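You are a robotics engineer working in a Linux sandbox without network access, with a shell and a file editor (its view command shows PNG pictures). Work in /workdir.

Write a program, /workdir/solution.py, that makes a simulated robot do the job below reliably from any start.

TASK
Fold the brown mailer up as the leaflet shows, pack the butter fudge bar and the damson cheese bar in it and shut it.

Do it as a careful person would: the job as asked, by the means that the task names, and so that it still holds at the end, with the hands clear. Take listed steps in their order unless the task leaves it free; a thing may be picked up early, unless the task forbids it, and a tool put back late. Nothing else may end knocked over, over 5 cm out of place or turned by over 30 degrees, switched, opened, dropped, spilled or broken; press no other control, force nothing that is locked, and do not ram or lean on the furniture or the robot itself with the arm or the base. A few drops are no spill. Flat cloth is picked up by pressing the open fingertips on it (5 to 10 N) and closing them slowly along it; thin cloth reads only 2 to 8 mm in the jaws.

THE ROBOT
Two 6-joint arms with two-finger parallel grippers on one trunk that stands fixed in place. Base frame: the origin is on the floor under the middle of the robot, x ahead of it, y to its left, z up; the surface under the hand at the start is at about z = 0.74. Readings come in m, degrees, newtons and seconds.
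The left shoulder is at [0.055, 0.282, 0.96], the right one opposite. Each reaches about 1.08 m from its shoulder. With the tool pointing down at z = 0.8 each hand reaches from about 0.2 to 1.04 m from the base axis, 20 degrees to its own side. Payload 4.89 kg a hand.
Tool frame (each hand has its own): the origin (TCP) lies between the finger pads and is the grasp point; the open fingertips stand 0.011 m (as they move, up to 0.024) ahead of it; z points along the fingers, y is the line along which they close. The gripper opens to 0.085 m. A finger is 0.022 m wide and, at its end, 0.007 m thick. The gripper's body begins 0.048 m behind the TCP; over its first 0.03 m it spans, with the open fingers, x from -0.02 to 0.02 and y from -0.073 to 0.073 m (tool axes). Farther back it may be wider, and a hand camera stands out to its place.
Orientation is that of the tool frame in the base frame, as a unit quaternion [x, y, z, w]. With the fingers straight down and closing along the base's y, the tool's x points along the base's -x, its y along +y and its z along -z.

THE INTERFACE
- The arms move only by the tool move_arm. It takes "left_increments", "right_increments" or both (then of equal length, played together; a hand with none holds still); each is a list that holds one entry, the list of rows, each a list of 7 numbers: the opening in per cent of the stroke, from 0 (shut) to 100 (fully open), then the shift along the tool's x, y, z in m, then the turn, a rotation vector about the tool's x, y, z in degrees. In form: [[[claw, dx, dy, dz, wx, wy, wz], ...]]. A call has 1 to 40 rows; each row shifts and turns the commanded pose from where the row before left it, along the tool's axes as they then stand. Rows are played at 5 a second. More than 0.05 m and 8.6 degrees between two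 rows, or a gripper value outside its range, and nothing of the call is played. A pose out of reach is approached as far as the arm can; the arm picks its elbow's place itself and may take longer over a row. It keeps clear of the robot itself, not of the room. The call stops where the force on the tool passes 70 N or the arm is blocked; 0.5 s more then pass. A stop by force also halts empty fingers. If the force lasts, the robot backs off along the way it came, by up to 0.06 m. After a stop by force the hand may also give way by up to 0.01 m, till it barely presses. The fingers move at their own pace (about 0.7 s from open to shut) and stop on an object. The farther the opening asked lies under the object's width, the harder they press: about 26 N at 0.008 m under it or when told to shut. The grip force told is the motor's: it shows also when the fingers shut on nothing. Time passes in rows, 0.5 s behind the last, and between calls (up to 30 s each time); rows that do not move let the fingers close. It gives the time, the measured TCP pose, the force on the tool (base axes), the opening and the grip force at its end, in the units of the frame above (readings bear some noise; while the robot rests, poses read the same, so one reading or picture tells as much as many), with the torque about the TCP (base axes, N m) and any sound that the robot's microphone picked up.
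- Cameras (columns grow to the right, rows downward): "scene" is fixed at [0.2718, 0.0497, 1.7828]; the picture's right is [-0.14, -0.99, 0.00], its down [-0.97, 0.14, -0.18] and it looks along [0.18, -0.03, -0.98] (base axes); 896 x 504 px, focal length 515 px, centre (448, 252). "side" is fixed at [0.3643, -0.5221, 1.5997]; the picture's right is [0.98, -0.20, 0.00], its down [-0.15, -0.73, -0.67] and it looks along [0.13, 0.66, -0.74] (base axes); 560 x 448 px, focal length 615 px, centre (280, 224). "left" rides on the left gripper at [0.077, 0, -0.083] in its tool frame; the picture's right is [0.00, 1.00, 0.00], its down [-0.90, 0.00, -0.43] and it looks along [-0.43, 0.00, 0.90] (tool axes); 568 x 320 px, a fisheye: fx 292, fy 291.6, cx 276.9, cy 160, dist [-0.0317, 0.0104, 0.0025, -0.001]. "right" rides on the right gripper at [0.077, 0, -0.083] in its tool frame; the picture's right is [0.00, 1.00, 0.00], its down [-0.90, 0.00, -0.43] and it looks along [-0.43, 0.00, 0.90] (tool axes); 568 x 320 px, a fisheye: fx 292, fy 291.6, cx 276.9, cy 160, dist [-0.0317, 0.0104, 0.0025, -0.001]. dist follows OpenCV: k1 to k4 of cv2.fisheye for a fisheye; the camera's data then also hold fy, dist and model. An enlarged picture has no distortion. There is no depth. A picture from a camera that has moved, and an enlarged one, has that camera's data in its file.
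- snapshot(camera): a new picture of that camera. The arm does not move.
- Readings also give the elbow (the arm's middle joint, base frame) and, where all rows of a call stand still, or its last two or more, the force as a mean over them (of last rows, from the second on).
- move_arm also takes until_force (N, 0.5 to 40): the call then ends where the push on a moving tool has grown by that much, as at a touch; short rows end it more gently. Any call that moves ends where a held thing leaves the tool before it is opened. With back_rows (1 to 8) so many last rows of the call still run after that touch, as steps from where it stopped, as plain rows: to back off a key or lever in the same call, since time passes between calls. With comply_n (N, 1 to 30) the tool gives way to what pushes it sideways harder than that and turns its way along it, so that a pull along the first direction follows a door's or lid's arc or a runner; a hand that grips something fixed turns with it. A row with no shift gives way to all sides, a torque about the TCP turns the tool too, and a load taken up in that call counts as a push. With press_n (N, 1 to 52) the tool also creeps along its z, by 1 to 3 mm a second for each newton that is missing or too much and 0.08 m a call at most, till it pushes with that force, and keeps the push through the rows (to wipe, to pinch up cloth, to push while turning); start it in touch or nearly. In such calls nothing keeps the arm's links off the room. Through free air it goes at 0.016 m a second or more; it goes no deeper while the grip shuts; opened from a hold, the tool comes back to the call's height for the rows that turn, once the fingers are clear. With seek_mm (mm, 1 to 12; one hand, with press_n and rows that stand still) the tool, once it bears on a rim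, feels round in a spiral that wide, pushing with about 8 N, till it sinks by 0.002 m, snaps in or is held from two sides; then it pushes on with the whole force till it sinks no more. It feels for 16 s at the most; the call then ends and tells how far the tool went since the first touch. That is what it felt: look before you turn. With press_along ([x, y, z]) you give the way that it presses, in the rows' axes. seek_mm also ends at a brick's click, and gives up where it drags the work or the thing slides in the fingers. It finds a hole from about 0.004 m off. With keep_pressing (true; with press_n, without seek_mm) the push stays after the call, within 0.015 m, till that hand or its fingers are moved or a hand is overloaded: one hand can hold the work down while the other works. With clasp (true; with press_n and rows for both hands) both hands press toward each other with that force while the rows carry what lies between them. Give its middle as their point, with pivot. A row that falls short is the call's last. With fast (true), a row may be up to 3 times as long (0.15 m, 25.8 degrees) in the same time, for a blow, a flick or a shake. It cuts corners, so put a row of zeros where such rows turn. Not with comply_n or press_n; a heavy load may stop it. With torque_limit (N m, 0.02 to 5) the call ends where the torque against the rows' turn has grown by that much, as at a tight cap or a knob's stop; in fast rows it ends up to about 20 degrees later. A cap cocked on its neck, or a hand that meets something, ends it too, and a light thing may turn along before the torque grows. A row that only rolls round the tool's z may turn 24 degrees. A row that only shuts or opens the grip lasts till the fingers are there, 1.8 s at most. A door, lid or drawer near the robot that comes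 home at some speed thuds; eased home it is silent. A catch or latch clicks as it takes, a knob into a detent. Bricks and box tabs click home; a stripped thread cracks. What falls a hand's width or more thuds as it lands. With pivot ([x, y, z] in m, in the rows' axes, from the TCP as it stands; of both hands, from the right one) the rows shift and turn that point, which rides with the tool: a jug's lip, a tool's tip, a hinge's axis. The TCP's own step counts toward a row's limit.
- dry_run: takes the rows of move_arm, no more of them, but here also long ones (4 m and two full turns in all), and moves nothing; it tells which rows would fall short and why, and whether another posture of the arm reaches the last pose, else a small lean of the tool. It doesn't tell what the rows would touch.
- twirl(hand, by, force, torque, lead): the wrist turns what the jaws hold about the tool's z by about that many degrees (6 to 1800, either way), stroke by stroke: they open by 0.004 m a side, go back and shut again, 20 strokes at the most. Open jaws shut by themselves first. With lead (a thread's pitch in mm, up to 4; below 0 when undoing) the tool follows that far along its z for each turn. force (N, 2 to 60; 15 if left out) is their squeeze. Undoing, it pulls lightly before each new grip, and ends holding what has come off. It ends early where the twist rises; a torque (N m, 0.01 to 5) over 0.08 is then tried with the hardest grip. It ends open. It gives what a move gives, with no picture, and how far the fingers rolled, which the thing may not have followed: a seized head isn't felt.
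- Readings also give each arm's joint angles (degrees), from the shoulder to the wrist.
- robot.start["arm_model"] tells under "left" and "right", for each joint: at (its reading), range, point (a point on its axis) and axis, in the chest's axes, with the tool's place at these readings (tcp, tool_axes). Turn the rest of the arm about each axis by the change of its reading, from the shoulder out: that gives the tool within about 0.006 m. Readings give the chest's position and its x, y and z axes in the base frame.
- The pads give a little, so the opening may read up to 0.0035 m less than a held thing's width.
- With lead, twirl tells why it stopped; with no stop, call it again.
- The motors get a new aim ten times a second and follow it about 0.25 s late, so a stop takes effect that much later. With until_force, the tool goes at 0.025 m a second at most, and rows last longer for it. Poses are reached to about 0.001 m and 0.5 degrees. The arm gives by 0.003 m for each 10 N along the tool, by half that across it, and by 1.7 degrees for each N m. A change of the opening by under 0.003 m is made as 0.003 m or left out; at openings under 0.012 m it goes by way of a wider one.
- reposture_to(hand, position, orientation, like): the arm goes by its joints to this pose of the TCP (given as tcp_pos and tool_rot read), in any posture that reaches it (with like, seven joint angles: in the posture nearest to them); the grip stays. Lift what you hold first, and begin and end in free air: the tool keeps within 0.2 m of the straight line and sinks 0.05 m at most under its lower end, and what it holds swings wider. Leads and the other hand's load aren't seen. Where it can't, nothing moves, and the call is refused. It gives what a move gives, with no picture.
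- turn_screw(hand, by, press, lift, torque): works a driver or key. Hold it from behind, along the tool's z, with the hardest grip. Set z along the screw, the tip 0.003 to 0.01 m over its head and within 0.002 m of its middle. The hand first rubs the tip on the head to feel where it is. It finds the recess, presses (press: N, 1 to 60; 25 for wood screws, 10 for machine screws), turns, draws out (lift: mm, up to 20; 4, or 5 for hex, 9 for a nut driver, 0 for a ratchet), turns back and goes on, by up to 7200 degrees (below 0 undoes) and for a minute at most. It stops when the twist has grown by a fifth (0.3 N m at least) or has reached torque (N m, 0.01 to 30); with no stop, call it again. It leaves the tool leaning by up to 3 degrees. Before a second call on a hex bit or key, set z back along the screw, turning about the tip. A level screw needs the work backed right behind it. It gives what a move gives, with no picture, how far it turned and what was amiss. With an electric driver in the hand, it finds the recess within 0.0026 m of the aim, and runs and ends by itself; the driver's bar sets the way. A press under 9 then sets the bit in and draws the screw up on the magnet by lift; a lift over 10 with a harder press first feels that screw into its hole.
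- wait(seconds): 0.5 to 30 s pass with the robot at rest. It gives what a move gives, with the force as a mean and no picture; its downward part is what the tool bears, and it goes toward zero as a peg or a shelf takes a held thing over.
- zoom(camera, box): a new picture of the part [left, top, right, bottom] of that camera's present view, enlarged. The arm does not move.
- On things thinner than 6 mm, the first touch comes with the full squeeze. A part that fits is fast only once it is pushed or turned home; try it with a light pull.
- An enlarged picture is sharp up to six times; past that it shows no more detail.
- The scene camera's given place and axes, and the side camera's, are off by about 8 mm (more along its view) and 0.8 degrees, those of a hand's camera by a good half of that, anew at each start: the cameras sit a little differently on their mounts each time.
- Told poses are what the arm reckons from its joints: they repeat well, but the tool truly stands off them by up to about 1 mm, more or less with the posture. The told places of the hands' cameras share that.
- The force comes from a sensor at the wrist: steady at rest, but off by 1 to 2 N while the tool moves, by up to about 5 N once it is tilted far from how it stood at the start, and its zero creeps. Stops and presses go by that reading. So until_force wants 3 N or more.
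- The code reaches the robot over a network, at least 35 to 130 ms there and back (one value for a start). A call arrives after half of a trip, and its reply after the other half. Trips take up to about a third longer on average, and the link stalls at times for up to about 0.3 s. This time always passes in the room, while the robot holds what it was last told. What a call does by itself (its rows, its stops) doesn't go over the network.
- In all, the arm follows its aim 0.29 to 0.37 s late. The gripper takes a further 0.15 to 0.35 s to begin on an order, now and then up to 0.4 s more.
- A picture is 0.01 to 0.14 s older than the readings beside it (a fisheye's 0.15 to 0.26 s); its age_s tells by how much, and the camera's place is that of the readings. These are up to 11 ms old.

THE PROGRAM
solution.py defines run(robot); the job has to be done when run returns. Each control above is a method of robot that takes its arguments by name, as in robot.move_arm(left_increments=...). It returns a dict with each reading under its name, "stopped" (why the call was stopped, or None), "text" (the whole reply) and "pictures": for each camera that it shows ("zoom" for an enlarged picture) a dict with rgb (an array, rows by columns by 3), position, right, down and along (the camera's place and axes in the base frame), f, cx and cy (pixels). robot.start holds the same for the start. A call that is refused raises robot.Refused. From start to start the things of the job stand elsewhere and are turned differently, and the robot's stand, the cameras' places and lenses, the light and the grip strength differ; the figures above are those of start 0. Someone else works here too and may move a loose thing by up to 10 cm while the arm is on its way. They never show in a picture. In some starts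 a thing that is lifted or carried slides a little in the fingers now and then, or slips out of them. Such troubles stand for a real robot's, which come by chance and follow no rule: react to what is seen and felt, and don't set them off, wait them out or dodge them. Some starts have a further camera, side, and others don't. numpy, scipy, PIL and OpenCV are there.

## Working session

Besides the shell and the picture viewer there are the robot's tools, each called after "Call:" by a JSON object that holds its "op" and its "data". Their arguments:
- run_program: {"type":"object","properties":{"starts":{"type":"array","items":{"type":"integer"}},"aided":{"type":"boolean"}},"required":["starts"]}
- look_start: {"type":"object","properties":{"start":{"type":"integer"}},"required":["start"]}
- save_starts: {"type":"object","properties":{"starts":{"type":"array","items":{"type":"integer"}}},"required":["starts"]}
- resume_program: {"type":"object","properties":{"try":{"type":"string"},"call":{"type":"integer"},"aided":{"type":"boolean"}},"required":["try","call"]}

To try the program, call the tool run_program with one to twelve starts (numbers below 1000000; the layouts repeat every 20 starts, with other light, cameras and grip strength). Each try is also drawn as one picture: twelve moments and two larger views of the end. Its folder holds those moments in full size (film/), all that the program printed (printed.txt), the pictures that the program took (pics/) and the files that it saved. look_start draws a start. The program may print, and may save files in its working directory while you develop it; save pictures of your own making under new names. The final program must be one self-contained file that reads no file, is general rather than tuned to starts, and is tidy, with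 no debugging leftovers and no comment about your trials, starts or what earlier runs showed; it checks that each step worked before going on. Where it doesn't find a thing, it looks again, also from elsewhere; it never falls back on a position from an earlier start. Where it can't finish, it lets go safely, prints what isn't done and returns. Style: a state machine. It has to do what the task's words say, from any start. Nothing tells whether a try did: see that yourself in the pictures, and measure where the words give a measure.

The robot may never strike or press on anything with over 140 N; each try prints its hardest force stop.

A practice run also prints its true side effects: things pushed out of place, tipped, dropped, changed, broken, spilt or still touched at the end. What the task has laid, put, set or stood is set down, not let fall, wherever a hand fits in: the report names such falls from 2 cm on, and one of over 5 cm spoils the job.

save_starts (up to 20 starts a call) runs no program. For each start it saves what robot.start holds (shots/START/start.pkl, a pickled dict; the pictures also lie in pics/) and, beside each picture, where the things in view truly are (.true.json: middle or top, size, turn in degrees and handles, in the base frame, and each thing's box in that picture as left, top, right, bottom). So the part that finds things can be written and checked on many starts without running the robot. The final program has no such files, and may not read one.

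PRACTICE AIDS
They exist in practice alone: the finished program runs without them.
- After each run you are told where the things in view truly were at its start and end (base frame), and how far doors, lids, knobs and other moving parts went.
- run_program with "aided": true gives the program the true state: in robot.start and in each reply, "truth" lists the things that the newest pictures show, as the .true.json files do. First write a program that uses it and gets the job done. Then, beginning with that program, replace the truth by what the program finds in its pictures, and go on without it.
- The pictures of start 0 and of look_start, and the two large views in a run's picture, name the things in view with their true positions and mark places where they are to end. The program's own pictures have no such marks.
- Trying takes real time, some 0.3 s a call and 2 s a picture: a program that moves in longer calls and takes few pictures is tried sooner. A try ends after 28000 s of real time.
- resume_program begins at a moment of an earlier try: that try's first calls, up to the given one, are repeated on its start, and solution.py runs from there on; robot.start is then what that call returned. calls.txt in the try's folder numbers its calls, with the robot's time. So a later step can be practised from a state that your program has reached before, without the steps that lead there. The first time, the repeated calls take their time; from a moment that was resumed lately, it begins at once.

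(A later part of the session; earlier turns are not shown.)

```bash
cd /workdir && sed -n 1,420p dev/job.py
```

```text
# ---------------------------------------------------------------- where the fingers go

FINGER = np.array([(x * a, y * b, z) for x, y, z in ((11, 6.5, 0), (7.5, 13, -6)) for a in (1, -1) for b in (1, -1)])
PRY_GAP = 40.0
WALL_TOP = 70.0
LID_HINGE = np.array([0.0, 60.0, 68.7])
LID_LENGTH = 114.6

# Where one hand presses the mailer down while the other works; u is mirrored for the left hand.
Hold = collections.namedtuple("Hold", "u v z lean gap force")
ON_BACK = Hold(30, 70, 3, 20, STROKE, 48)
ON_LID = Hold(30, 180, 3, 20, STROKE, 42)
ON_SIDE = Hold(190, 0, 3, 25, STROKE, 42)
ON_BASE = Hold(35, -12, 3, 20, 0, 36)
ON_WALL = Hold(97, -24, WALL_TOP - 1, 22, 50, 36)


def outward(side, lean=0.0):
    """Jaws along v, the camera on the outer side."""
    return tool(90 - 90 * side, (side * lean, 0))


def forward(lean_u=0.0, lean_v=0.0):
    """Jaws along u, the camera toward the robot."""
    return tool(-90, (lean_u, lean_v))


def sideways(side):
    """Jaws along v, the fingers pointing inward nearly level, the camera on top."""
    return tool(90 + 90 * side, (side * 68, 0))


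def withdrawn(pose, distance):
    return pose._replace(pos=pose.pos - pose.rot[:, 2] * distance)


def against(box, point, normal, rot):
    """The shut fingertips on a face at `point`."""
    return box.pose(point + normal * np.max(-FINGER @ rot.T @ normal), rot)


def apart(first, second):
    """The most that a spot of the box differs between two frames."""
    return norm(first.origin - second.origin) + 2 * abs(wrap(first.yaw - second.yaw))


class Flap:
    """Poses round a panel with a level hinge; `out` points from the hinge to its free end when it lies flat."""

    def __init__(self, box, out, hinge, along=0.0, hand=RIGHT):
        self.box, self.hinge, self.floor = box, hinge, 0.0
        self.out = np.array([*out, 0.0])
        self.along = np.array([along * abs(out[1]), along * abs(out[0]), 0.0])
        self.camera = 90 - 90 * hand if out[1] else -90

    def direction(self, angle):
        return self.out * cos(angle) + UP * sin(angle)

    def normal(self, angle):
        return self.direction(angle - 90)

    def point(self, radius, angle):
        return self.along + self.out * self.hinge + UP * (self.floor + 1.5) + radius * self.direction(angle)

    def rot(self, lean):
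        return tool(self.camera, self.out[:2] * lean)

    def far_pad(self, point, lean):
        rot = self.rot(lean)
        return self.box.pose(point, rot, PRY_GAP, (0, np.sign(rot[:, 1] @ self.out) * PRY_GAP / 2, 0))

    def pad(self, radius, angle, lean=7.0, above=0.0):
        """The tip of the far pad on the outer face."""
        return self.far_pad(self.point(radius, angle) + 1.5 * self.normal(angle) + UP * above, lean)

    def behind(self, edge, angle, lean, depth):
        """The far pad against the panel's edge, its tip `depth` past it."""
        return self.far_pad(edge + 1.5 * self.normal(angle) - self.out - depth * self.direction(max(angle, 90 - lean)), lean)

    def face(self, radius, angle, lean=0.0):
        normal = self.normal(angle)
        return against(self.box, self.point(radius, angle) + 1.5 * normal, normal, self.rot(lean))

    def pad_at(self, pose):
        """How far out and how high the tip of the far pad is in this pose."""
        jaws = pose.rot[:, 1] * np.sign(pose.rot[:, 1] @ self.box.axes @ self.out)
        tip = self.box.local(pose.pos + jaws * PRY_GAP / 2 + pose.rot[:, 2] * finger_reach(PRY_GAP))
        return tip @ self.out, tip[2]


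# ---------------------------------------------------------------- the job

class Job:
    """What is known of the mailer and the bars, and the steps that work on them."""

    def __init__(self, robot):
        self.rig = Rig(robot)
        self.eyes = Eyes(self.rig)
        self.table = self.box = self.holder = None
        self.bars = {}
        self.angles = {}
        self.springy = set()
        self.attempt = 0

    # Moving and holding

    def go(self, hand, path, step=45.0, **options):
        stop = self.rig.move({hand: path}, step, **options)
        if stop and "until_force" not in options:
            raise Failed(f"the {NAME[hand]} hand was stopped: {stop}")
        return bool(stop)

    def go_both(self, paths, step=45.0):
        stop = self.rig.move(paths, step)
        if stop:
            raise Failed(f"the hands were stopped: {stop}")

    def opening(self, hand):
        return self.rig.measured(hand).gap

    def free_hands(self):
        return [hand for hand in NAME if not self.holder or self.holder[0] != hand]

    def ready(self, hand, v=-10.0):
        """The pose beside the mailer where each step begins and ends, and from which its camera sees it all."""
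        if self.angles.get("back", 0) > 20:
            return self.box.pose((hand * 255, v, 215), outward(hand, 22), STROKE)
        return self.box.pose((hand * 225, v + 60, 215), outward(hand, 8), STROKE)

    def stand_by(self, hands, v=-10.0):
        paths = {hand: [self.ready(hand, v)] * 3 for hand in hands}
        if any(norm(path[0].pos - self.rig.aim[hand].pos) > 12 for hand, path in paths.items()):
            self.rig.move(paths, 45.0)

    def take_hold(self, hand, hold, earlier=None):
        """Press the mailer down. Tells whether it still lies as in the other hand's `earlier` picture."""
        def unmoved():
            return not earlier or not self.eyes.snap(NAME[-hand]).moved_since(earlier)

        spot = self.box.pose((hand * hold.u, hold.v, hold.z), outward(hand, hold.lean), hold.gap)
        self.go(hand, [withdrawn(spot, 105)] * 2)
        if not unmoved():
            return False
        self.go(hand, [withdrawn(spot, 50), spot._replace(pos=spot.pos + UP * 14)], 20.0)
        self.holder = (hand, hold)
        felt = self.rig.touch(hand, -UP * 24, 5)
        if not felt or abs(self.box.local(self.rig.tip(hand))[2] - hold.z) > 9:
            raise Failed("the holding hand missed its place")
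        self.rig.press(hand, [self.rig.aim[hand]] * 8, -UP, hold.force, keep_pressing=True)
        return unmoved()

    def let_go(self):
        if self.holder:
            hand, self.holder = self.holder[0], None
            pose = self.rig.measured(hand)._replace(gap=self.rig.aim[hand].gap)
            lifted = pose._replace(pos=pose.pos + UP * 8)
            self.go(hand, [lifted, withdrawn(lifted, 100)], 30.0)

    def prepare(self, worker, hold):
        """Have the other hand hold the mailer down, and know where it lies under that hand."""
        if self.holder == (-worker, hold) and self.rig.force(-worker)[2] > 0.6 * hold.force:
            return
        for _ in range(4):
            self.let_go()
            self.locate()
            if self.take_hold(-worker, hold, self.eyes.snap(NAME[worker])):
                return
        raise Failed("the mailer keeps moving")

    def back_off(self):
        """After a step has failed: free the fingers and bring both hands up beside the mailer."""
        for hand in self.free_hands():
            pose = self.rig.measured(hand)
            pose = pose._replace(gap=STROKE if pose.rot[2, 2] > -0.6 else min(pose.gap + 14, STROKE))
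            self.rig.move({hand: [pose] * 6 + [withdrawn(pose, 30), withdrawn(pose, 90)]}, 15.0)
            self.rig.move({hand: [self.rig.shifted(hand, UP * max(TABLE + 250 - self.rig.tip(hand)[2], 0))]})
            if self.box and self.angles:
                self.stand_by([hand])
        self.let_go()

    # Looking

    def look(self, v=-10.0):
        """Pictures of the mailer from the free hands."""
        self.stand_by(self.free_hands(), v)
        return [self.eyes.snap(NAME[hand]) for hand in self.free_hands()]

    def locate(self):
        """Find the mailer again."""
        for v in (-10, -70, 40):
            views = self.look(v)
            frame = fit(views, MAILER, self.box, self.angles, self.springy)
            if not frame or apart(frame, self.box) > 8:
                guess = search([self.eyes.snap("scene")] + views, MAILER, self.angles,
                               self.box.yaw + np.arange(-45, 46, 3), self.box, 150)[0]
                frame = fit(views, MAILER, guess, self.angles, self.springy, reaches=(18, 12, 7, 3))
            if frame:
                self.box = frame
                return
        raise Failed("the mailer is not to be seen")

    def gauge(self, name, expected, lowest=0, highest=100):
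        """The angle of a panel at which the mailer's outline agrees best with the pictures."""
        views = self.look()

        def misfit(angle):
            angles = {**self.angles, name: angle}
            return sum(view.misfit(MAILER, self.box, angles) for view in views) + abs(angle - expected)

        rough = min(np.arange(lowest, highest + 1, 6), key=misfit)
        self.angles[name] = float(min(np.arange(max(rough - 5, lowest), rough + 6), key=misfit))
        self.springy.add(name)
        return self.angles[name]

    def find_bar(self, bar, views, near=None, radius=0.0):
        guess, score = search(views, bar.shape, {}, np.arange(-90, 90, 6), near, radius)
        return guess if score > 0.4 else None

    def survey(self):
        """Find the blank, true the cameras on it, and map the table."""
        pictures = self.rig.robot.start.get("pictures", {}) if self.attempt == 0 else {}
        views = [self.eyes.view(camera, pictures[camera]) if camera in pictures else self.eyes.snap(camera)
                 for camera in self.eyes.mounts]
        yaws = np.arange(-180, 180, 4)
        guess, score = search(views, MAILER, {}, yaws)
        middle = np.clip(guess.world((0, 50, 0))[:2], (440, -80), (600, 80)) if score > 0.35 else (500, 0)
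        station = Frame(*middle, -90)
        views = []
        for u, v, z, heading, lean in ((140, -70, 190, -135, 0), (170, -20, 280, -90, 0), (260, 10, 215, 0, 15)):
            self.rig.move({hand: [station.pose((hand * u, v, z), tool(-90 + hand * (heading + 90), (hand * lean, 0)), STROKE)] * 3
                           for hand in NAME}, 45.0)
            views += [self.eyes.snap(NAME[hand]) for hand in NAME]
        views.insert(0, self.eyes.snap("scene"))
        guess, score = search(views, MAILER, {}, yaws)
        self.box = self.eyes.calibrate(views, guess) if score > 0.4 else None
        if not self.box:
            raise Failed("the flat blank is not to be seen")
        for bar in (FUDGE, DAMSON):
            self.bars[bar] = self.find_bar(bar, views) or self.seek_bar(bar)
        self.table = Table(views, [(MAILER, self.box)] + [(bar.shape, frame) for bar, frame in self.bars.items()])

    def seek_bar(self, bar):
        """Look for a bar all over the table."""
        for x, y in ((480, 400), (620, 420), (420, 250)):
            paths = {hand: [Frame(x, -hand * y, -90).pose((0, 0, 300), forward(), STROKE)] * 3
                     for hand in self.free_hands()}
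            self.rig.move(paths, 45.0)
            frame = self.find_bar(bar, [self.eyes.snap("scene")] + [self.eyes.snap(NAME[hand]) for hand in paths])
            if frame:
                return frame
        raise Failed(f"the {bar.name} is not to be seen")

    # Laying the blank out

    def unease(self, frame):
        """How ill a place suits the folding; below 1 it will do."""
        x, y = frame.origin[:2]
        front = frame.world((30, -59, 0))
        inland = front[0] - self.table.edge(front[1])
        faults = (min(max(12 - inland, inland - 50, 0), max(94 - inland, 0)),
                  max(8 - self.table.clearance(MAILER.place(frame, {})[0][::3]), 0),
                  max(27 - self.table.clearance(frame.world((25, 303, 0))), 0))
        return sum(faults) + max(abs(x - 480) / 130, abs(y + 30) / 50, abs(wrap(frame.yaw + 90)) / 8)

    def best_place(self):
        """The place that suits best, also if the blank ends a little nearer or farther."""
        def worst(frame):
            return max(self.unease(Frame(frame.origin[0] + dx, *frame.origin[1:2], frame.yaw)) for dx in (-4, 4)) \
                + abs(frame.origin[0] - 480) / 300 + abs(frame.origin[1] + 30) / 300

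        return min((Frame(x, y, -90) for x in range(330, 570, 4) for y in (-90, -60, -30, 0)), key=worst)

    def route(self, goal):
        """Frames from where the blank lies to the goal that keep it clear of the leaflet and of the robot."""
        def frames(swing, power):
            shares = np.linspace(0, 1, int(max(abs(swing) / 6, norm(goal.origin - self.box.origin) / 10, 3)) + 1)
            return [Frame(*(self.box.origin + (goal.origin - self.box.origin) * share ** power)[:2],
                          self.box.yaw + swing * share) for share in shares]

        def clearance(route):
            return sum(min(self.table.clearance(MAILER.place(frame, {})[0][::3]), 12) - 12 for frame in route[1:])

        swing = wrap(goal.yaw - self.box.yaw)
        swings = [swing] + ([swing - 360 * np.sign(swing)] if abs(swing) > 140 else [])
        return max((frames(swing, power) for swing in swings for power in (1, 0.6, 2, 0.35)), key=clearance)

    def lay_out(self):
        """Slide the blank to lie square before the robot, with room all round it."""
        for _ in range(7):
            stay = self.unease(self.box) < 1
            goal = self.box if stay else self.best_place()
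            route = self.route(goal)
            swept = np.any([Table.cover(MAILER, frame) for frame in route[::2] + [goal]], axis=0)
            local = np.abs(goal.local(np.dstack([MAP_CELLS, np.zeros(MAP_SIZE)])))
            swept |= (local[..., 0] < 250) & (local[..., 1] < 20) | (local[..., 0] < 160) & (local[..., 1] < 145)
            for frame in route[::2] * (not stay):
                local = np.abs(frame.local(np.dstack([MAP_CELLS, np.zeros(MAP_SIZE)])))
                swept |= (local[..., 0] < 175) & (local[..., 1] < 90)
            distance = ndimage.distance_transform_edt(~swept) * CELL
            for bar, frame in self.bars.items():
                if distance[Table.cover(bar.shape, frame)].min() < 22:
                    self.put_aside(bar, distance)
            if stay or apart(goal, self.box) < 6:
                return
            self.slide(route)
        raise Failed("the blank does not come to lie square")

    def cage(self, route):
        """Two opposite inner corners of the blank, one for each hand, and how far along the route they serve."""
        def served(corners):
            left, right = (np.array([frame.world(corners[hand]) for frame in route]) for hand in NAME)
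            spread = left[:, 1] - right[:, 1]
            fine = (spread > 115) & (np.minimum(left, right)[:, 0] > 270) & (np.abs(yaws - yaws[0]) < 100)
            count = int(np.argmin(np.append(fine, False)))
            return count, spread[:max(count, 1)].min()

        yaws = np.array([frame.yaw for frame in route])
        corners = max(({hand: np.array([hand * u * 145, hand * v * 60.5, 0]) for hand in NAME}
                       for u in (1, -1) for v in (1, -1)), key=served)
        return corners, route[:max(served(corners)[0], 2)]

    def slide(self, route):
        """Push the blank along, loosely caged between the shut fingertips."""
        corners, route = self.cage(route)
        rot = tool(90 * round((180 - (route[0].yaw + route[-1].yaw) / 2) / 90))
        clear = np.abs(rot) @ (11, 6.5, 0) + 1.5
        spots = {hand: corner + np.sign(corner) * clear for hand, corner in corners.items()}
        track = np.array([frame.world(spot) for frame in route for spot in spots.values()])
        height = 0.5 if (track[:, 0] > self.table.edge(track[:, 1]) + 5).all() else 1.7
        paths = {hand: [frame.pose(spot + UP * height, rot) for frame in route] for hand, spot in spots.items()}
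        self.go_both({hand: [withdrawn(path[0], 150)] * 3 for hand, path in paths.items()})
        seen = fit([self.eyes.snap(NAME[hand]) for hand in NAME], MAILER, self.box, {})
        if seen and apart(seen, self.box) < 6:
            for hand, corner in corners.items():
                beside = spots[hand] + np.sign(corner) * 5
                paths[hand][:0] = [route[0].pose(beside + UP * z, rot) for z in (14, 6, height, height)]
            self.go_both({hand: path[:1] for hand, path in paths.items()})
            self.go_both({hand: path + path[-1:] for hand, path in paths.items()}, 11.0)
            self.go_both({hand: [route[-1].pose(spots[hand] + np.sign(corner) * 3 + UP * z, rot) for z in (2, 12, 100)]
                          for hand, corner in corners.items()})
            self.box = route[-1]
        self.find_blank()

    def find_blank(self):
        """Find the flat blank again, however it lies."""
        station = Frame(*np.clip(self.box.world((0, 50, 0))[:2], (440, -80), (600, 80)), -90)
        self.rig.move({hand: [station.pose((hand * 225, 0, 215), outward(hand, 8), STROKE)] * 3 for hand in NAME}, 45.0)
        views = [self.eyes.snap(NAME[hand]) for hand in NAME]
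        guess, score = search(views, MAILER, {}, np.arange(-180, 180, 4))
        frame = fit(views, MAILER, guess, {}, reaches=(18, 12, 7, 3)) if score > 0.35 else None
        if not frame:
            raise Failed("the flat blank is not to be seen")
        self.box = frame

    # Handling the bars

    def hand_for(self, bar):
        return LEFT if bar is FUDGE else RIGHT

    def over_bar(self, frame, height, gap):
        return frame.pose((0, 0, height), tool(180, (-15, 0)), gap)

    def aim_at_bar(self, hand, bar, height):
        """Hover over the bar until a picture from there shows it where the hand expects it."""
        for _ in range(5):
            frame = self.bars[bar]
            if abs(wrap(frame.yaw)) > 100:
                frame = Frame(*frame.origin[:2], wrap(frame.yaw + 180))
            self.go(hand, [self.over_bar(frame, height, 80)] * 3)
            view = self.eyes.snap(NAME[hand])
            seen = fit([view], bar.shape, frame, {}, reaches=(24, 12, 6, 3))
            if seen and apart(seen, frame) < 14:
                self.bars[bar] = seen
                return seen
            height = 140
            self.go(hand, [self.over_bar(frame, height, 80)] * 3)
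            self.bars[bar] = self.find_bar(bar, [self.eyes.snap(NAME[hand])], frame, 170) or self.seek_bar(bar)
        raise Failed(f"the {bar.name} is not where it was seen")

    def holds(self, hand, bar):
        return -2.8 < self.opening(hand) - bar.width < 4

    def pick(self, hand, bar):
        self.aim_at_bar(hand, bar, 140)
        frame = self.aim_at_bar(hand, bar, 45)
        self.go(hand, [self.over_bar(frame, 32, 80)])
        if self.go(hand, [self.over_bar(frame, 7, 80)], 5.0, until_force=6):
            raise Failed(f"a finger came down on the {bar.name}")
        self.go(hand, [self.over_bar(frame, 6.5, bar.width - 4.5)] * 8)
        if not self.holds(hand, bar):
            raise Failed(f"the fingers missed the {bar.name}")
        self.go(hand, [self.over_bar(frame, 22, bar.width - 4.5)], 15.0)

    def release(self, hand, bar, depth):
        """Lower the bar till it rests, and open the fingers a little. Tells whether it came to rest."""
        rested = self.rig.touch(hand, -UP * depth, 3)
        self.go(hand, [self.rig.shifted(hand, UP, bar.width + 7)] * 6)
        return rested

    def put_aside(self, bar, distance):
        """Move a bar to the nearest spot that is out of the blank's way."""
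        hand, (x, y) = self.hand_for(bar), np.moveaxis(MAP_CELLS, 2, 0)
        spots = MAP_CELLS[(distance > 85) & (self.table.room > 130) & (self.table.inland > 90)
                          & (x > 330) & (x < 700) & (-hand * y > 150) & (-hand * y < 560)]
        if not len(spots):
            raise Failed(f"there is no room for the {bar.name}")
        self.pick(hand, bar)
        frame = self.bars[bar]
        goal = Frame(*spots[np.linalg.norm(spots - frame.origin[:2], axis=1).argmin()], frame.yaw)
        self.go(hand, [self.over_bar(goal, 18, bar.width - 4.5)], 20.0)
        self.release(hand, bar, 18)
        self.bars[bar] = goal
        self.go(hand, [self.over_bar(goal, 60, bar.width + 7)])
        self.aim_at_bar(hand, bar, 140)

    # Folding

    def pry(self, hand, flap, length, angle, push=14.0, top=42.0):
```

```bash
cd /workdir && sed -n 420,810p dev/job.py
```

```text
    def pry(self, hand, flap, length, angle, push=14.0, top=42.0):
        """Get a pad behind the edge of a panel. One that lies flat is first lifted by the pad's grip on its edge."""
        rig, inward = self.rig, -self.box.axes @ flap.out
        if angle > 9:
            self.go(hand, [flap.pad(length + 14, 0, 15, 90), flap.pad(length + 14, 0, 15, 5), flap.pad(length + 2, 3, 15)], 25.0)
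            return
        self.go(hand, [flap.pad(length + 8, 0, above=height) for height in (90, 30, 7)])
        idle = -rig.force(hand) @ inward
        on_table = rig.touch(hand, -UP * 11, 3)
        rig.press(hand, [rig.shifted(hand, inward * 6 - UP * 0.8 * bool(on_table))] * 8, inward, push + idle)
        edge, floor = flap.pad_at(rig.measured(hand))
        if abs(edge + 2 - flap.hinge - length) > 6 or floor > 4:
            raise Failed("the pad missed the card's edge")
        flap.hinge, flap.floor = edge - length, floor - 0.3
        radius = flap.pad_at(rig.aim[hand])[0] - flap.hinge
        rig.press(hand, [flap.pad(radius, a) for a in sweep(0, 24, 4)[1:]], inward, push + idle)
        self.go(hand, [flap.pad(radius, a) for a in sweep(28, top, 5)])
        flap.floor = max(flap.floor, 0.5)
        self.go(hand, [flap.pad(length + 3, top * 0.9), flap.pad(length + 10, top * 0.6, 11),
                       flap.pad(length + 10, 12, 15), flap.pad(length + 2, 3, 15)])

    def raise_front(self):
        self.prepare(RIGHT, ON_BACK)
        angle = self.gauge("front", 0) if self.attempt else 0
        if angle < 35:
            wall = Flap(self.box, (0, -1), 59, 30)
            self.go(RIGHT, [self.box.pose((170, -130, 130), wall.rot(7), PRY_GAP)])
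            self.springy.add("front")
            self.pry(RIGHT, wall, 67, angle)
            self.go(RIGHT, [wall.behind(wall.point(67, a), a, 15, np.interp(a, [65, 95], [8, 15])) for a in sweep(10, 100, 6)])
            self.go(RIGHT, [wall.pad(r, a, 15) for r, a in ((54, 80), (60, 60), (74, 42), (90, 36), (110, 50))]
                    + [self.box.pose((170, -120, 150), wall.rot(7), PRY_GAP)], 35.0)
            self.angles["front"] = 48
            if self.gauge("front", 48) < 30:
                raise Failed("the front wall did not come up")

    def raise_back(self):
        """Take the tuck flap as a handle and swing the lid and the back wall up by it."""
        if self.attempt and self.gauge("back", 0) > 40:
            return
        self.prepare(RIGHT, ON_LID)
        angle = self.gauge("tuck", 0) if self.attempt else 0
        wall, tuck = Flap(self.box, (0, 1), 59, 25), Flap(self.box, (0, 1), 241, 25)
        self.go(RIGHT, [self.box.pose((170, 250, 140), tuck.rot(7), PRY_GAP)])
        self.springy.add("tuck")
        self.pry(RIGHT, tuck, 62, angle)
        wall.floor, wall.hinge = tuck.floor, tuck.hinge - 182

        def pinched(swing, gap=0.0, depth=38.0):
            stand = np.interp(swing, [30, 90], [68, 90])
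            return self.box.pose(wall.point(182, swing) + depth * wall.direction(stand), wall.rot(90 - stand), gap)

        self.go(RIGHT, [tuck.behind(tuck.point(62, a), a, np.interp(a, [45, 68], [15, 22]), 8) for a in sweep(10, 68, 6)]
                + [tuck.pad(48, 68, 22), tuck.pad(40, 68, 22)])
        half_shut = pinched(0, 20)
        half_shut = half_shut._replace(pos=half_shut.pos - self.box.axes @ tuck.normal(68) * 8.5)
        self.go(RIGHT, [half_shut] * 4 + [pinched(0)] * 6)
        if not 1.2 < self.opening(RIGHT) < 7:
            raise Failed("the fingers missed the tuck flap")
        self.let_go()
        self.take_hold(LEFT, ON_SIDE)
        self.springy.add("back")
        self.go(RIGHT, [pinched(a) for a in sweep(0, 132, 4)[1:]])
        upright = lambda swing, gap=0.0, depth=38.0: self.box.pose(wall.point(182, swing) + UP * depth, wall.rot(0), gap)
        self.go(RIGHT, [upright(a) for a in sweep(132, 70, 6)] + [upright(70, 40)] * 5 + [upright(70, 40, 83)]
                + [self.box.pose((230, 100, 265), wall.rot(0), 40)], 35.0)
        self.angles.update(back=58, tuck=2)
        self.let_go()
        if self.gauge("back", 58) < 40:
            raise Failed("the back wall did not come up")

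    def overbend(self, wall):
        """Press a wall down into the box so far that it springs back to about upright."""
        peak = 159 + 3 * min(self.attempt, 1)
        at = lambda angle: wall.face(47 / -cos(angle), angle)
        self.go(RIGHT, [at(a) for a in sweep(137, peak, 3)] + [at(peak)] * 2)
        for _ in range(3):
            short = self.rig.measured(RIGHT).pos - at(peak).pos
            if short[2] < 1.5 or self.rig.force(RIGHT)[2] > 42:
                break
            self.go(RIGHT, [self.rig.shifted(RIGHT, -np.clip(short, -5, 5))] * 3)

    def set_back(self):
        self.prepare(RIGHT, ON_SIDE)
        wall, lean = Flap(self.box, (0, 1), 59, 25), min(self.angles["back"], 80) - 14
        start = wall.face(226, lean, 15)
        self.go(RIGHT, [self.box.pose((230, 200, 260), wall.rot(0)), start._replace(pos=start.pos + self.box.axes @ (150, 15, 50)),
                        start._replace(pos=start.pos + self.box.axes @ (0, 15, 30)), start])
        self.go(RIGHT, [wall.face(222, a, 15) for a in sweep(lean + 4, 100, 4)])
        self.go(RIGHT, [wall.face(r, a, 12) for r, a in zip(np.linspace(215, 140, 8), np.linspace(105, 131, 8))]
                + [wall.face(r, 132, tilt) for r, tilt in ((110, 10), (85, 5), (60, 0))], 15.0)
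        self.overbend(wall)
        self.go(RIGHT, [wall.face(*spot) for spot in ((60, 135, 0), (90, 130, 10), (140, 122, 15), (190, 108, 15),
                                                      (220, 95, 15), (225, 80, 15), (245, 68, 15))]
                + [self.box.pose((60, 150, 290), wall.rot(0)), self.box.pose((230, 100, 280), wall.rot(0))], 35.0)
        self.angles.update({"back": 87, ("ear", LEFT, BACK): -26, ("ear", RIGHT, BACK): -26})
        if self.gauge("back", 87) < 76:
            raise Failed("the back wall does not stay up")

    def set_front(self):
        self.prepare(RIGHT, ON_SIDE)
        wall, box = Flap(self.box, (0, -1), 59, 25), self.box
        self.go(RIGHT, [box.pose((230, -140, 190), wall.rot(0)), box.pose((25, -150, 110), wall.rot(0)),
                        box.pose((25, -150, 16), wall.rot(10))])
        self.go(RIGHT, [box.pose(wall.point(66, a) + wall.out * 13 - UP * 18, wall.rot(np.interp(a, [30, 90], [10, 0])))
                        for a in sweep(30, 90, 10)]
                + [wall.face(np.interp(a, [110, 135], [44, 52]), a) for a in sweep(98, 130, 8)], 35.0)
        self.overbend(wall)
        self.go(RIGHT, [wall.face(np.interp(a, [110, 150], [42, 50]), a) for a in sweep(150, 70, 8)]
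                + [box.pose((40, -115, 100), wall.rot(0)), box.pose((170, -110, 150), wall.rot(0))], 35.0)
        self.angles.update({"front": 88, ("ear", LEFT, FRONT): -34, ("ear", RIGHT, FRONT): -34})
        if self.gauge("front", 88) < 76:
            raise Failed("the front wall does not stay up")

    def fold_ear(self, side, end):
        """Sweep an ear in, low down so that its wall stays up, and far enough that it springs back to square."""
        def at(angle):
            if end == BACK:
                radius, rot = 44, forward(side * np.interp(angle, [50, 150], [50, 0]), np.interp(angle, [30, 120], [0, -24]))
            else:
                radius, rot = 40, forward(side * np.interp(angle, [125, 160], [32, 18]), np.interp(angle, [110, 150], [0, 8]))
            along = np.array([side * cos(angle), -end * sin(angle), 0])
            normal = np.array([side * sin(angle), end * cos(angle), 0])
            hinge = np.array([side * 90, end * 59, np.interp(angle, [50, 130], [13, 11])])
            return against(self.box, hinge + along * radius + normal * 1.5, normal, rot)

        start = self.box.pose((side * 128, end * 135, 13), self.box.axes.T @ at(0).rot)
        self.go(side, [self.box.pose((side * 240, end * 110, 160), forward(side * 30)), withdrawn(start, 120), withdrawn(start, 30)])
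        self.go(side, [start] + [at(a) for a in sweep(0, 160, 10)] + [at(160)] * 2, 12.0)
        self.go(side, [at(a) for a in sweep(160, 60, 12)] + [withdrawn(at(60), 110)], 20.0)
        self.angles["ear", side, end] = 83

    def fold_ears(self, side):
        self.prepare(side, ON_SIDE)
        for end in (BACK, FRONT):
            if self.angles["ear", side, end] < 50:
                self.fold_ear(side, end)
        self.go(side, [self.box.pose((side * 230, -20, 170), forward(side * 20))])
        self.gauge("back", 85, 50)
        self.gauge("front", 85, 50)
        if min([self.gauge(("ear", side, end), 83, -40) for end in (BACK, FRONT)]) < 50:
            raise Failed("an ear still stands out")

    def square_walls(self):
        """Nudge the front and back walls upright where they lean out too far for the side walls to close."""
        self.prepare(LEFT, ON_SIDE)
        box = self.box
        front, back = Flap(box, (0, -1), 59, -25, LEFT), Flap(box, (0, 1), 59, -25, LEFT)
        rot, past = front.rot(0), 14 * self.attempt
        if self.gauge("front", 85, 30) < 83:
            self.go(LEFT, [box.pose((-200, -130, 130), rot), box.pose((-25, -125, 100), rot), front.face(50, 45)])
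            self.go(LEFT, [front.face(45, a) for a in (*sweep(55, 92 + past, 6), 92 + past, *sweep(90 + past, 70, 5))], 10.0)
            self.go(LEFT, [box.pose((-25, -115, 100), rot), box.pose((-220, -100, 200), rot)])
        if self.gauge("back", 85, 30) < 83:
            self.go(LEFT, [box.pose((-230, 190, 215), rot), back.face(222, 56, 10)])
            self.go(LEFT, [back.face(222, a, 10) for a in (*sweep(60, 98 + past, 4), *sweep(96 + past, 74, 4))]
                    + [back.face(265, 72, 10), box.pose((-230, 100, 280), rot)], 35.0)
        if min(self.gauge("front", 88, 30), self.gauge("back", 88, 30)) < 78:
            raise Failed("the front or back wall leans out")

    def set_side(self, side, outer, top, inner):
        self.angles.update({("outer", side): outer, ("top", side): top, ("inner", side): inner})

    def raise_side(self, side):
        """Lift a side panel by its free end and swing it up to the ears."""
        self.prepare(side, ON_BASE)
        if self.attempt and self.gauge(("outer", side), 0) > 25:
            return
        angle = self.gauge(("inner", side), 0) if self.attempt else 0
        outer, inner = Flap(self.box, (side, 0), 93.2), Flap(self.box, (side, 0), 165)
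        self.springy.add(("inner", side))
        self.pry(side, inner, 67.5, angle, 12.0, 52.0)
        outer.floor, outer.hinge = inner.floor, inner.hinge - 71.8

        def at(swing):
            stand = swing + np.interp(swing, [0, 88], [42, 55])
            return inner.behind(outer.point(71.8, swing) + 67.5 * outer.direction(stand), stand,
                                np.interp(swing, [30, 80], [15, 22]), np.interp(swing, [10, 50], [8, 16]))

        self.springy.add(("outer", side))
        self.go(side, [inner.behind(inner.point(67.5, a), a, 15, 8) for a in sweep(10, 42, 6)]
                + [at(a) for a in sweep(0, 86, 4)[1:]])
        self.go(side, [outer.pad(118, a, 20) for a in sweep(96, 56, 8)]
                + [outer.pad(r, a, 15) for r, a in ((130, 42), (155, 32), (175, 40), (230, 48))], 35.0)
        self.set_side(side, 40, 1, 18)
        if self.gauge(("outer", side), 40) < 22:
            raise Failed("the side wall did not come up")

    def lock_side(self, side):
        """Roll the inner wall over the ears; a pad pushes it outward while the palm presses its tabs home."""
        self.prepare(side, ON_BASE)
        rig, out = self.rig, self.box.axes @ (side, 0, 0)

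        def pad(u, z, gap, v=-6.0, lean=0.0):
            return self.box.pose((side * u, v, z), forward(0, -lean), gap, (0, side * gap / 2, 0))

        if self.angles["inner", side] < 50:
            self.go(side, [pad(255, 170, 62), pad(255, 125, 62), pad(250, 50, 62)]
                    + [pad(106 + 114 * cos(a), 114 * sin(a), 62) for a in sweep(26, 106, 8)], 35.0)
            self.go(side, [pad(90 - 46 * cos(a), 70 + 46 * sin(a), 62) for a in sweep(60, 0, 10)] + [pad(44, 60, 60)])
        else:
            self.go(side, [pad(130, 170, STROKE), pad(80, 130, STROKE), pad(75, 100, STROKE), pad(62, 88, STROKE)])
            self.go(side, [pad(58, 50, STROKE), pad(30, 48, 78), pad(30, 48, 68), pad(40, 48, 58)], 8.0)
        self.set_side(side, 52, 38, 74)
        self.go(side, [pad(*spot) for spot in ((46, 50, 54), (50, 42, 46), (55, 35, 41), (61, 29, 35), (67, 27, 29),
                                               (74, 27, 24), (79, 27, 20), (83, 27, 20), (83, 30, 20))])
        clicks = rig.clicks
        for push in (15, 20, 12):
            self.go(side, [pad(83, 30, 20, 18, 32), pad(84, 24, 20, 18, 32)])
            rig.press(side, [rig.shifted(side, out * 4)] * 5, out, push - 3)
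            rig.press(side, [rig.shifted(side, -UP * depth) for depth in sweep(2, 25, 2)], out, push)
            if rig.clicks >= clicks + 2:
                self.set_side(side, 89.6, 86, 94)
                break
        self.go(side, [pad(83, 26, 20, 18, 32), pad(81, 40, 26, 14, 32), pad(81, 100, 26, 0, 32), pad(110, 140, 26, -10, 10)], 35.0)
        if self.gauge(("outer", side), self.angles["outer", side], 30, 92) < 80:
            self.set_side(side, 52, 38, 74)
            raise Failed("the tabs did not click into their slots")
        self.set_side(side, 89.6, 86, 94)
        self.springy -= {("outer", side), ("inner", side)}
        self.angles.update({("ear", side, end): 90 for end in (FRONT, BACK)}, front=88, back=89)
        if self.angles.get(("outer", -side), 0) > 80:
            self.springy = {"lid"}

    # Packing

    def pack(self, bar):
        """Lay a bar in the box, its length from front to back; the first is then slid aside for the second."""
        hand = self.hand_for(bar)
        self.prepare(hand, ON_WALL)
        gap, u = bar.width - 4.5, -15 if bar is FUDGE else 17
        self.pick(hand, bar)

        def at(u, v, z, gap=gap):
            return self.box.pose((u, v, z), forward(0, -15), gap)

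        beside = at(hand * 215, 0, 22)
        self.go(hand, [beside] * 3, 25.0)
        held = Frame(*self.box.world((hand * 215, 0, 0))[:2], self.box.yaw + 90, TABLE + 15)
        seen = self.holds(hand, bar) and fit([self.eyes.snap(NAME[hand])], bar.shape, held, {}, reaches=(40, 20, 10, 4))
        self.bars[bar] = Frame(*held.origin[:2], held.yaw)
        if not seen:
            self.release(hand, bar, 22)
            raise Failed(f"the {bar.name} slipped")
        v = 4 - self.box.local(seen.origin)[1]
        self.go(hand, [at(hand * 190, v - 10, 100), at(hand * 60, v - 5, 100), at(u, v, 92)], 30.0)
        if not self.holds(hand, bar):
            raise Failed(f"the {bar.name} slipped")
        if self.go(hand, [at(u, v, 20)], 5.0, until_force=4):
            self.go(hand, [at(u, v, 100), at(hand * 190, v - 10, 100), beside], 30.0)
            self.release(hand, bar, 22)
            raise Failed(f"the {bar.name} met something on its way down")
        self.release(hand, bar, 16)
        self.go(hand, [at(u, v, 40, bar.width + 7), at(u, v, 100, bar.width + 7)])
        if bar is FUDGE:
            self.go(hand, [at(10, 4, 100, 0)] * 4 + [at(26, 4, 40, 0), at(26, 4, 11, 0)], 35.0)
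            self.go(hand, [at(-12, 4, 11, 0)] * 2 + [at(-5, 4, 11, 0), at(0, 4, 40, 0)], 10.0)
        self.go(hand, [at(0, -10, 120, self.rig.aim[hand].gap), at(hand * 170, -40, 160, self.rig.aim[hand].gap)])

    # Shutting

    def fold_tuck(self):
        """Pinch the tuck flap from the side and turn it forward."""
        self.prepare(RIGHT, ON_WALL)

        def at(angle, gap):
            swing = turn([angle, 0, 0])
            return self.box.pose(LID_HINGE + (0, 1, LID_LENGTH) + swing @ (45, 0, 28), swing @ sideways(RIGHT), gap)

        self.go(RIGHT, [self.box.pose((260, 0, 240), forward(30), 50), withdrawn(at(0, 50), 130), withdrawn(at(0, 50), 50)])
        self.go(RIGHT, [at(0, 50)] + [at(0, 0)] * 7, 15.0)
        if not 1.2 < self.opening(RIGHT) < 7:
            raise Failed("the fingers missed the tuck flap")
        self.go(RIGHT, [at(a, 0) for a in (*sweep(0, 102, 6), *sweep(102, 62, 8))])
        self.go(RIGHT, [at(62, 30)] * 5 + [withdrawn(at(62, 30), 50), withdrawn(at(55, 50), 130),
                                           self.box.pose((260, -20, 230), forward(30), 50)], 35.0)
        self.angles["tuck"] = 52
        if self.gauge("tuck", 52) < 30:
            raise Failed("the tuck flap does not stay folded")

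    def fold_wing(self, side):
        """Sweep a wing round with one finger, then pinch it to the lid, so that it springs back to square."""
        self.prepare(side, ON_WALL)
        rot = sideways(side)
        front = np.sign(-rot[1, 1])

        def swept(angle):
            along, normal = np.array([side * cos(angle), -sin(angle), 0]), np.array([side * sin(angle), cos(angle), 0])
            corners = np.array([(x * sign, front * y, z) for x, y, z in ((11, -3, 0), (11, 3.5, 0), (7.5, 10, -6))
                                for sign in (1, -1)])
            spot = np.array([side * 82, 60, 117]) + along * 46 + normal * (1.5 + np.max(-corners @ rot.T @ normal))
            return self.box.pose(spot, rot, 50, (0, front * 28, 0))

        def pinch(gap, u=40.0):
            return self.box.pose((side * u, 62.5 - gap / 2, 117), rot, gap)

        self.go(side, [self.box.pose((side * 260, 0, 210), forward(side * 30), 50),
                       self.box.pose((side * 220, 60, 170), rot, 50), withdrawn(swept(-20), 60), swept(-20)])
        self.go(side, [swept(a) for a in sweep(-20, 125, 8)], 12.0)
        self.go(side, [pinch(gap) for gap in sweep(46, 13.5, 4)] + [pinch(13.5)] * 5)
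        self.go(side, [pinch(gap) for gap in sweep(18, 82, 6)] + [pinch(82)] * 3
                + [pinch(82, 60), pinch(82, 105), withdrawn(pinch(82, 105), 90)], 15.0)
        self.go(side, [self.box.pose((side * 250, -10, 200), forward(side * 30), 82)])
        self.angles["wing", side] = 91
        if self.gauge(("wing", side), 91, 0, 110) < 70:
            raise Failed("a wing of the lid still stands out")

    def shut_lid(self):
        """One finger brings the lid down while the other keeps the tuck flap bent in till it is past the front wall."""
        self.prepare(LEFT, ON_WALL)
        gap = 56.0

        def at(v, z):
            return self.box.pose((0, v, z), outward(LEFT, 10), gap)

        def astride(lid, tuck=112.0):
            slope, tangent = lid + tuck - 90, sin(lid) / cos(lid)
            depth = (gap - 1.5 / cos(lid) - 1.5 / max(sin(slope), 0.4)) / (tangent + cos(slope) / sin(slope))
            corner = LID_HINGE + LID_LENGTH * np.array([0, -sin(lid), cos(lid)])
            return at(corner[1] + depth * tangent + 1.5 / cos(lid) - gap / 2, corner[2] - depth)

        def on_lid(lid):
            return at(-20 - gap / 2, LID_HINGE[2] + (1.5 + 80 * cos(lid)) / sin(lid))

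        if self.angles.get("lid", 0) < 70:
            self.go(LEFT, [self.box.pose((-200, 30, 265), outward(LEFT, 10), gap), at(40, 265), at(40, 240)])
            self.go(LEFT, [at(39, 190), astride(0, 110)], 8.0)
            if self.go(LEFT, [astride(a) for a in sweep(0, 66, 3)], until_force=18):
                raise Failed("the lid met something on its way down")
        else:
            self.go(LEFT, [at(-20 - gap / 2, 170)])
        self.angles.update(lid=80, tuck=90)
        if self.go(LEFT, [on_lid(a) for a in (70, *sweep(73, 88, 3))], 8.0, until_force=22):
            raise Failed("the lid met something on its way down")
        self.rig.touch(LEFT, -UP * (self.box.local(self.rig.tip(LEFT))[2] - WALL_TOP + 0.5), 12)
        self.go(LEFT, [at(-20 - gap / 2, 80), at(-20 - gap / 2, 150)], 20.0)
        self.angles["lid"] = 90
        self.let_go()
        self.locate()
        if self.gauge("lid", 90, 0, 92) < 84:
            raise Failed("the lid does not stay shut")


# ---------------------------------------------------------------- the state machine

State = collections.namedtuple("State", "aim action arguments then")
STATES = {
    "survey": State("find the mailer and the bars", Job.survey, (), "lay out"),
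    "lay out": State("lay the blank out", Job.lay_out, (), "raise front"),
    "raise front": State("raise the front wall", Job.raise_front, (), "raise back"),
    "raise back": State("raise the back wall", Job.raise_back, (), "set back"),
    "set back": State("crease the back wall", Job.set_back, (), "set front"),
    "set front": State("crease the front wall", Job.set_front, (), "right ears"),
    "right ears": State("fold the right ears in", Job.fold_ears, (RIGHT,), "left ears"),
    "left ears": State("fold the left ears in", Job.fold_ears, (LEFT,), "square"),
    "square": State("square the walls", Job.square_walls, (), "raise left"),
    "raise left": State("raise the left wall", Job.raise_side, (LEFT,), "lock left"),
    "lock left": State("lock the left wall", Job.lock_side, (LEFT,), "raise right"),
    "raise right": State("raise the right wall", Job.raise_side, (RIGHT,), "lock right"),
    "lock right": State("lock the right wall", Job.lock_side, (RIGHT,), "pack fudge"),
    "pack fudge": State("pack the butter fudge bar", Job.pack, (FUDGE,), "pack damson"),
    "pack damson": State("pack the damson cheese bar", Job.pack, (DAMSON,), "fold tuck"),
    "fold tuck": State("fold the tuck flap", Job.fold_tuck, (), "right wing"),
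    "right wing": State("fold the lid's right wing", Job.fold_wing, (RIGHT,), "left wing"),
    "left wing": State("fold the lid's left wing", Job.fold_wing, (LEFT,), "shut"),
    "shut": State("shut the lid", Job.shut_lid, (), None),
}
ATTEMPTS = 4


def left_to_do(name):
    return [STATES[name].aim] + left_to_do(STATES[name].then) if name else []


def run(robot):
    job, name = Job(robot), "survey"
    while name:
        state = STATES[name]
        try:
            state.action(job, *state.arguments)
            name, job.attempt = state.then, 0
        except (Failed, robot.Refused) as trouble:
            print(f"Could not {state.aim}: {trouble}.")
            job.attempt += 1
            with contextlib.suppress(Failed, robot.Refused):
                job.back_off()
            if job.attempt == ATTEMPTS:
                print("Not done: " + "; ".join(left_to_do(name)) + ".")
                return
    print("The mailer is folded, packed and shut.")
```

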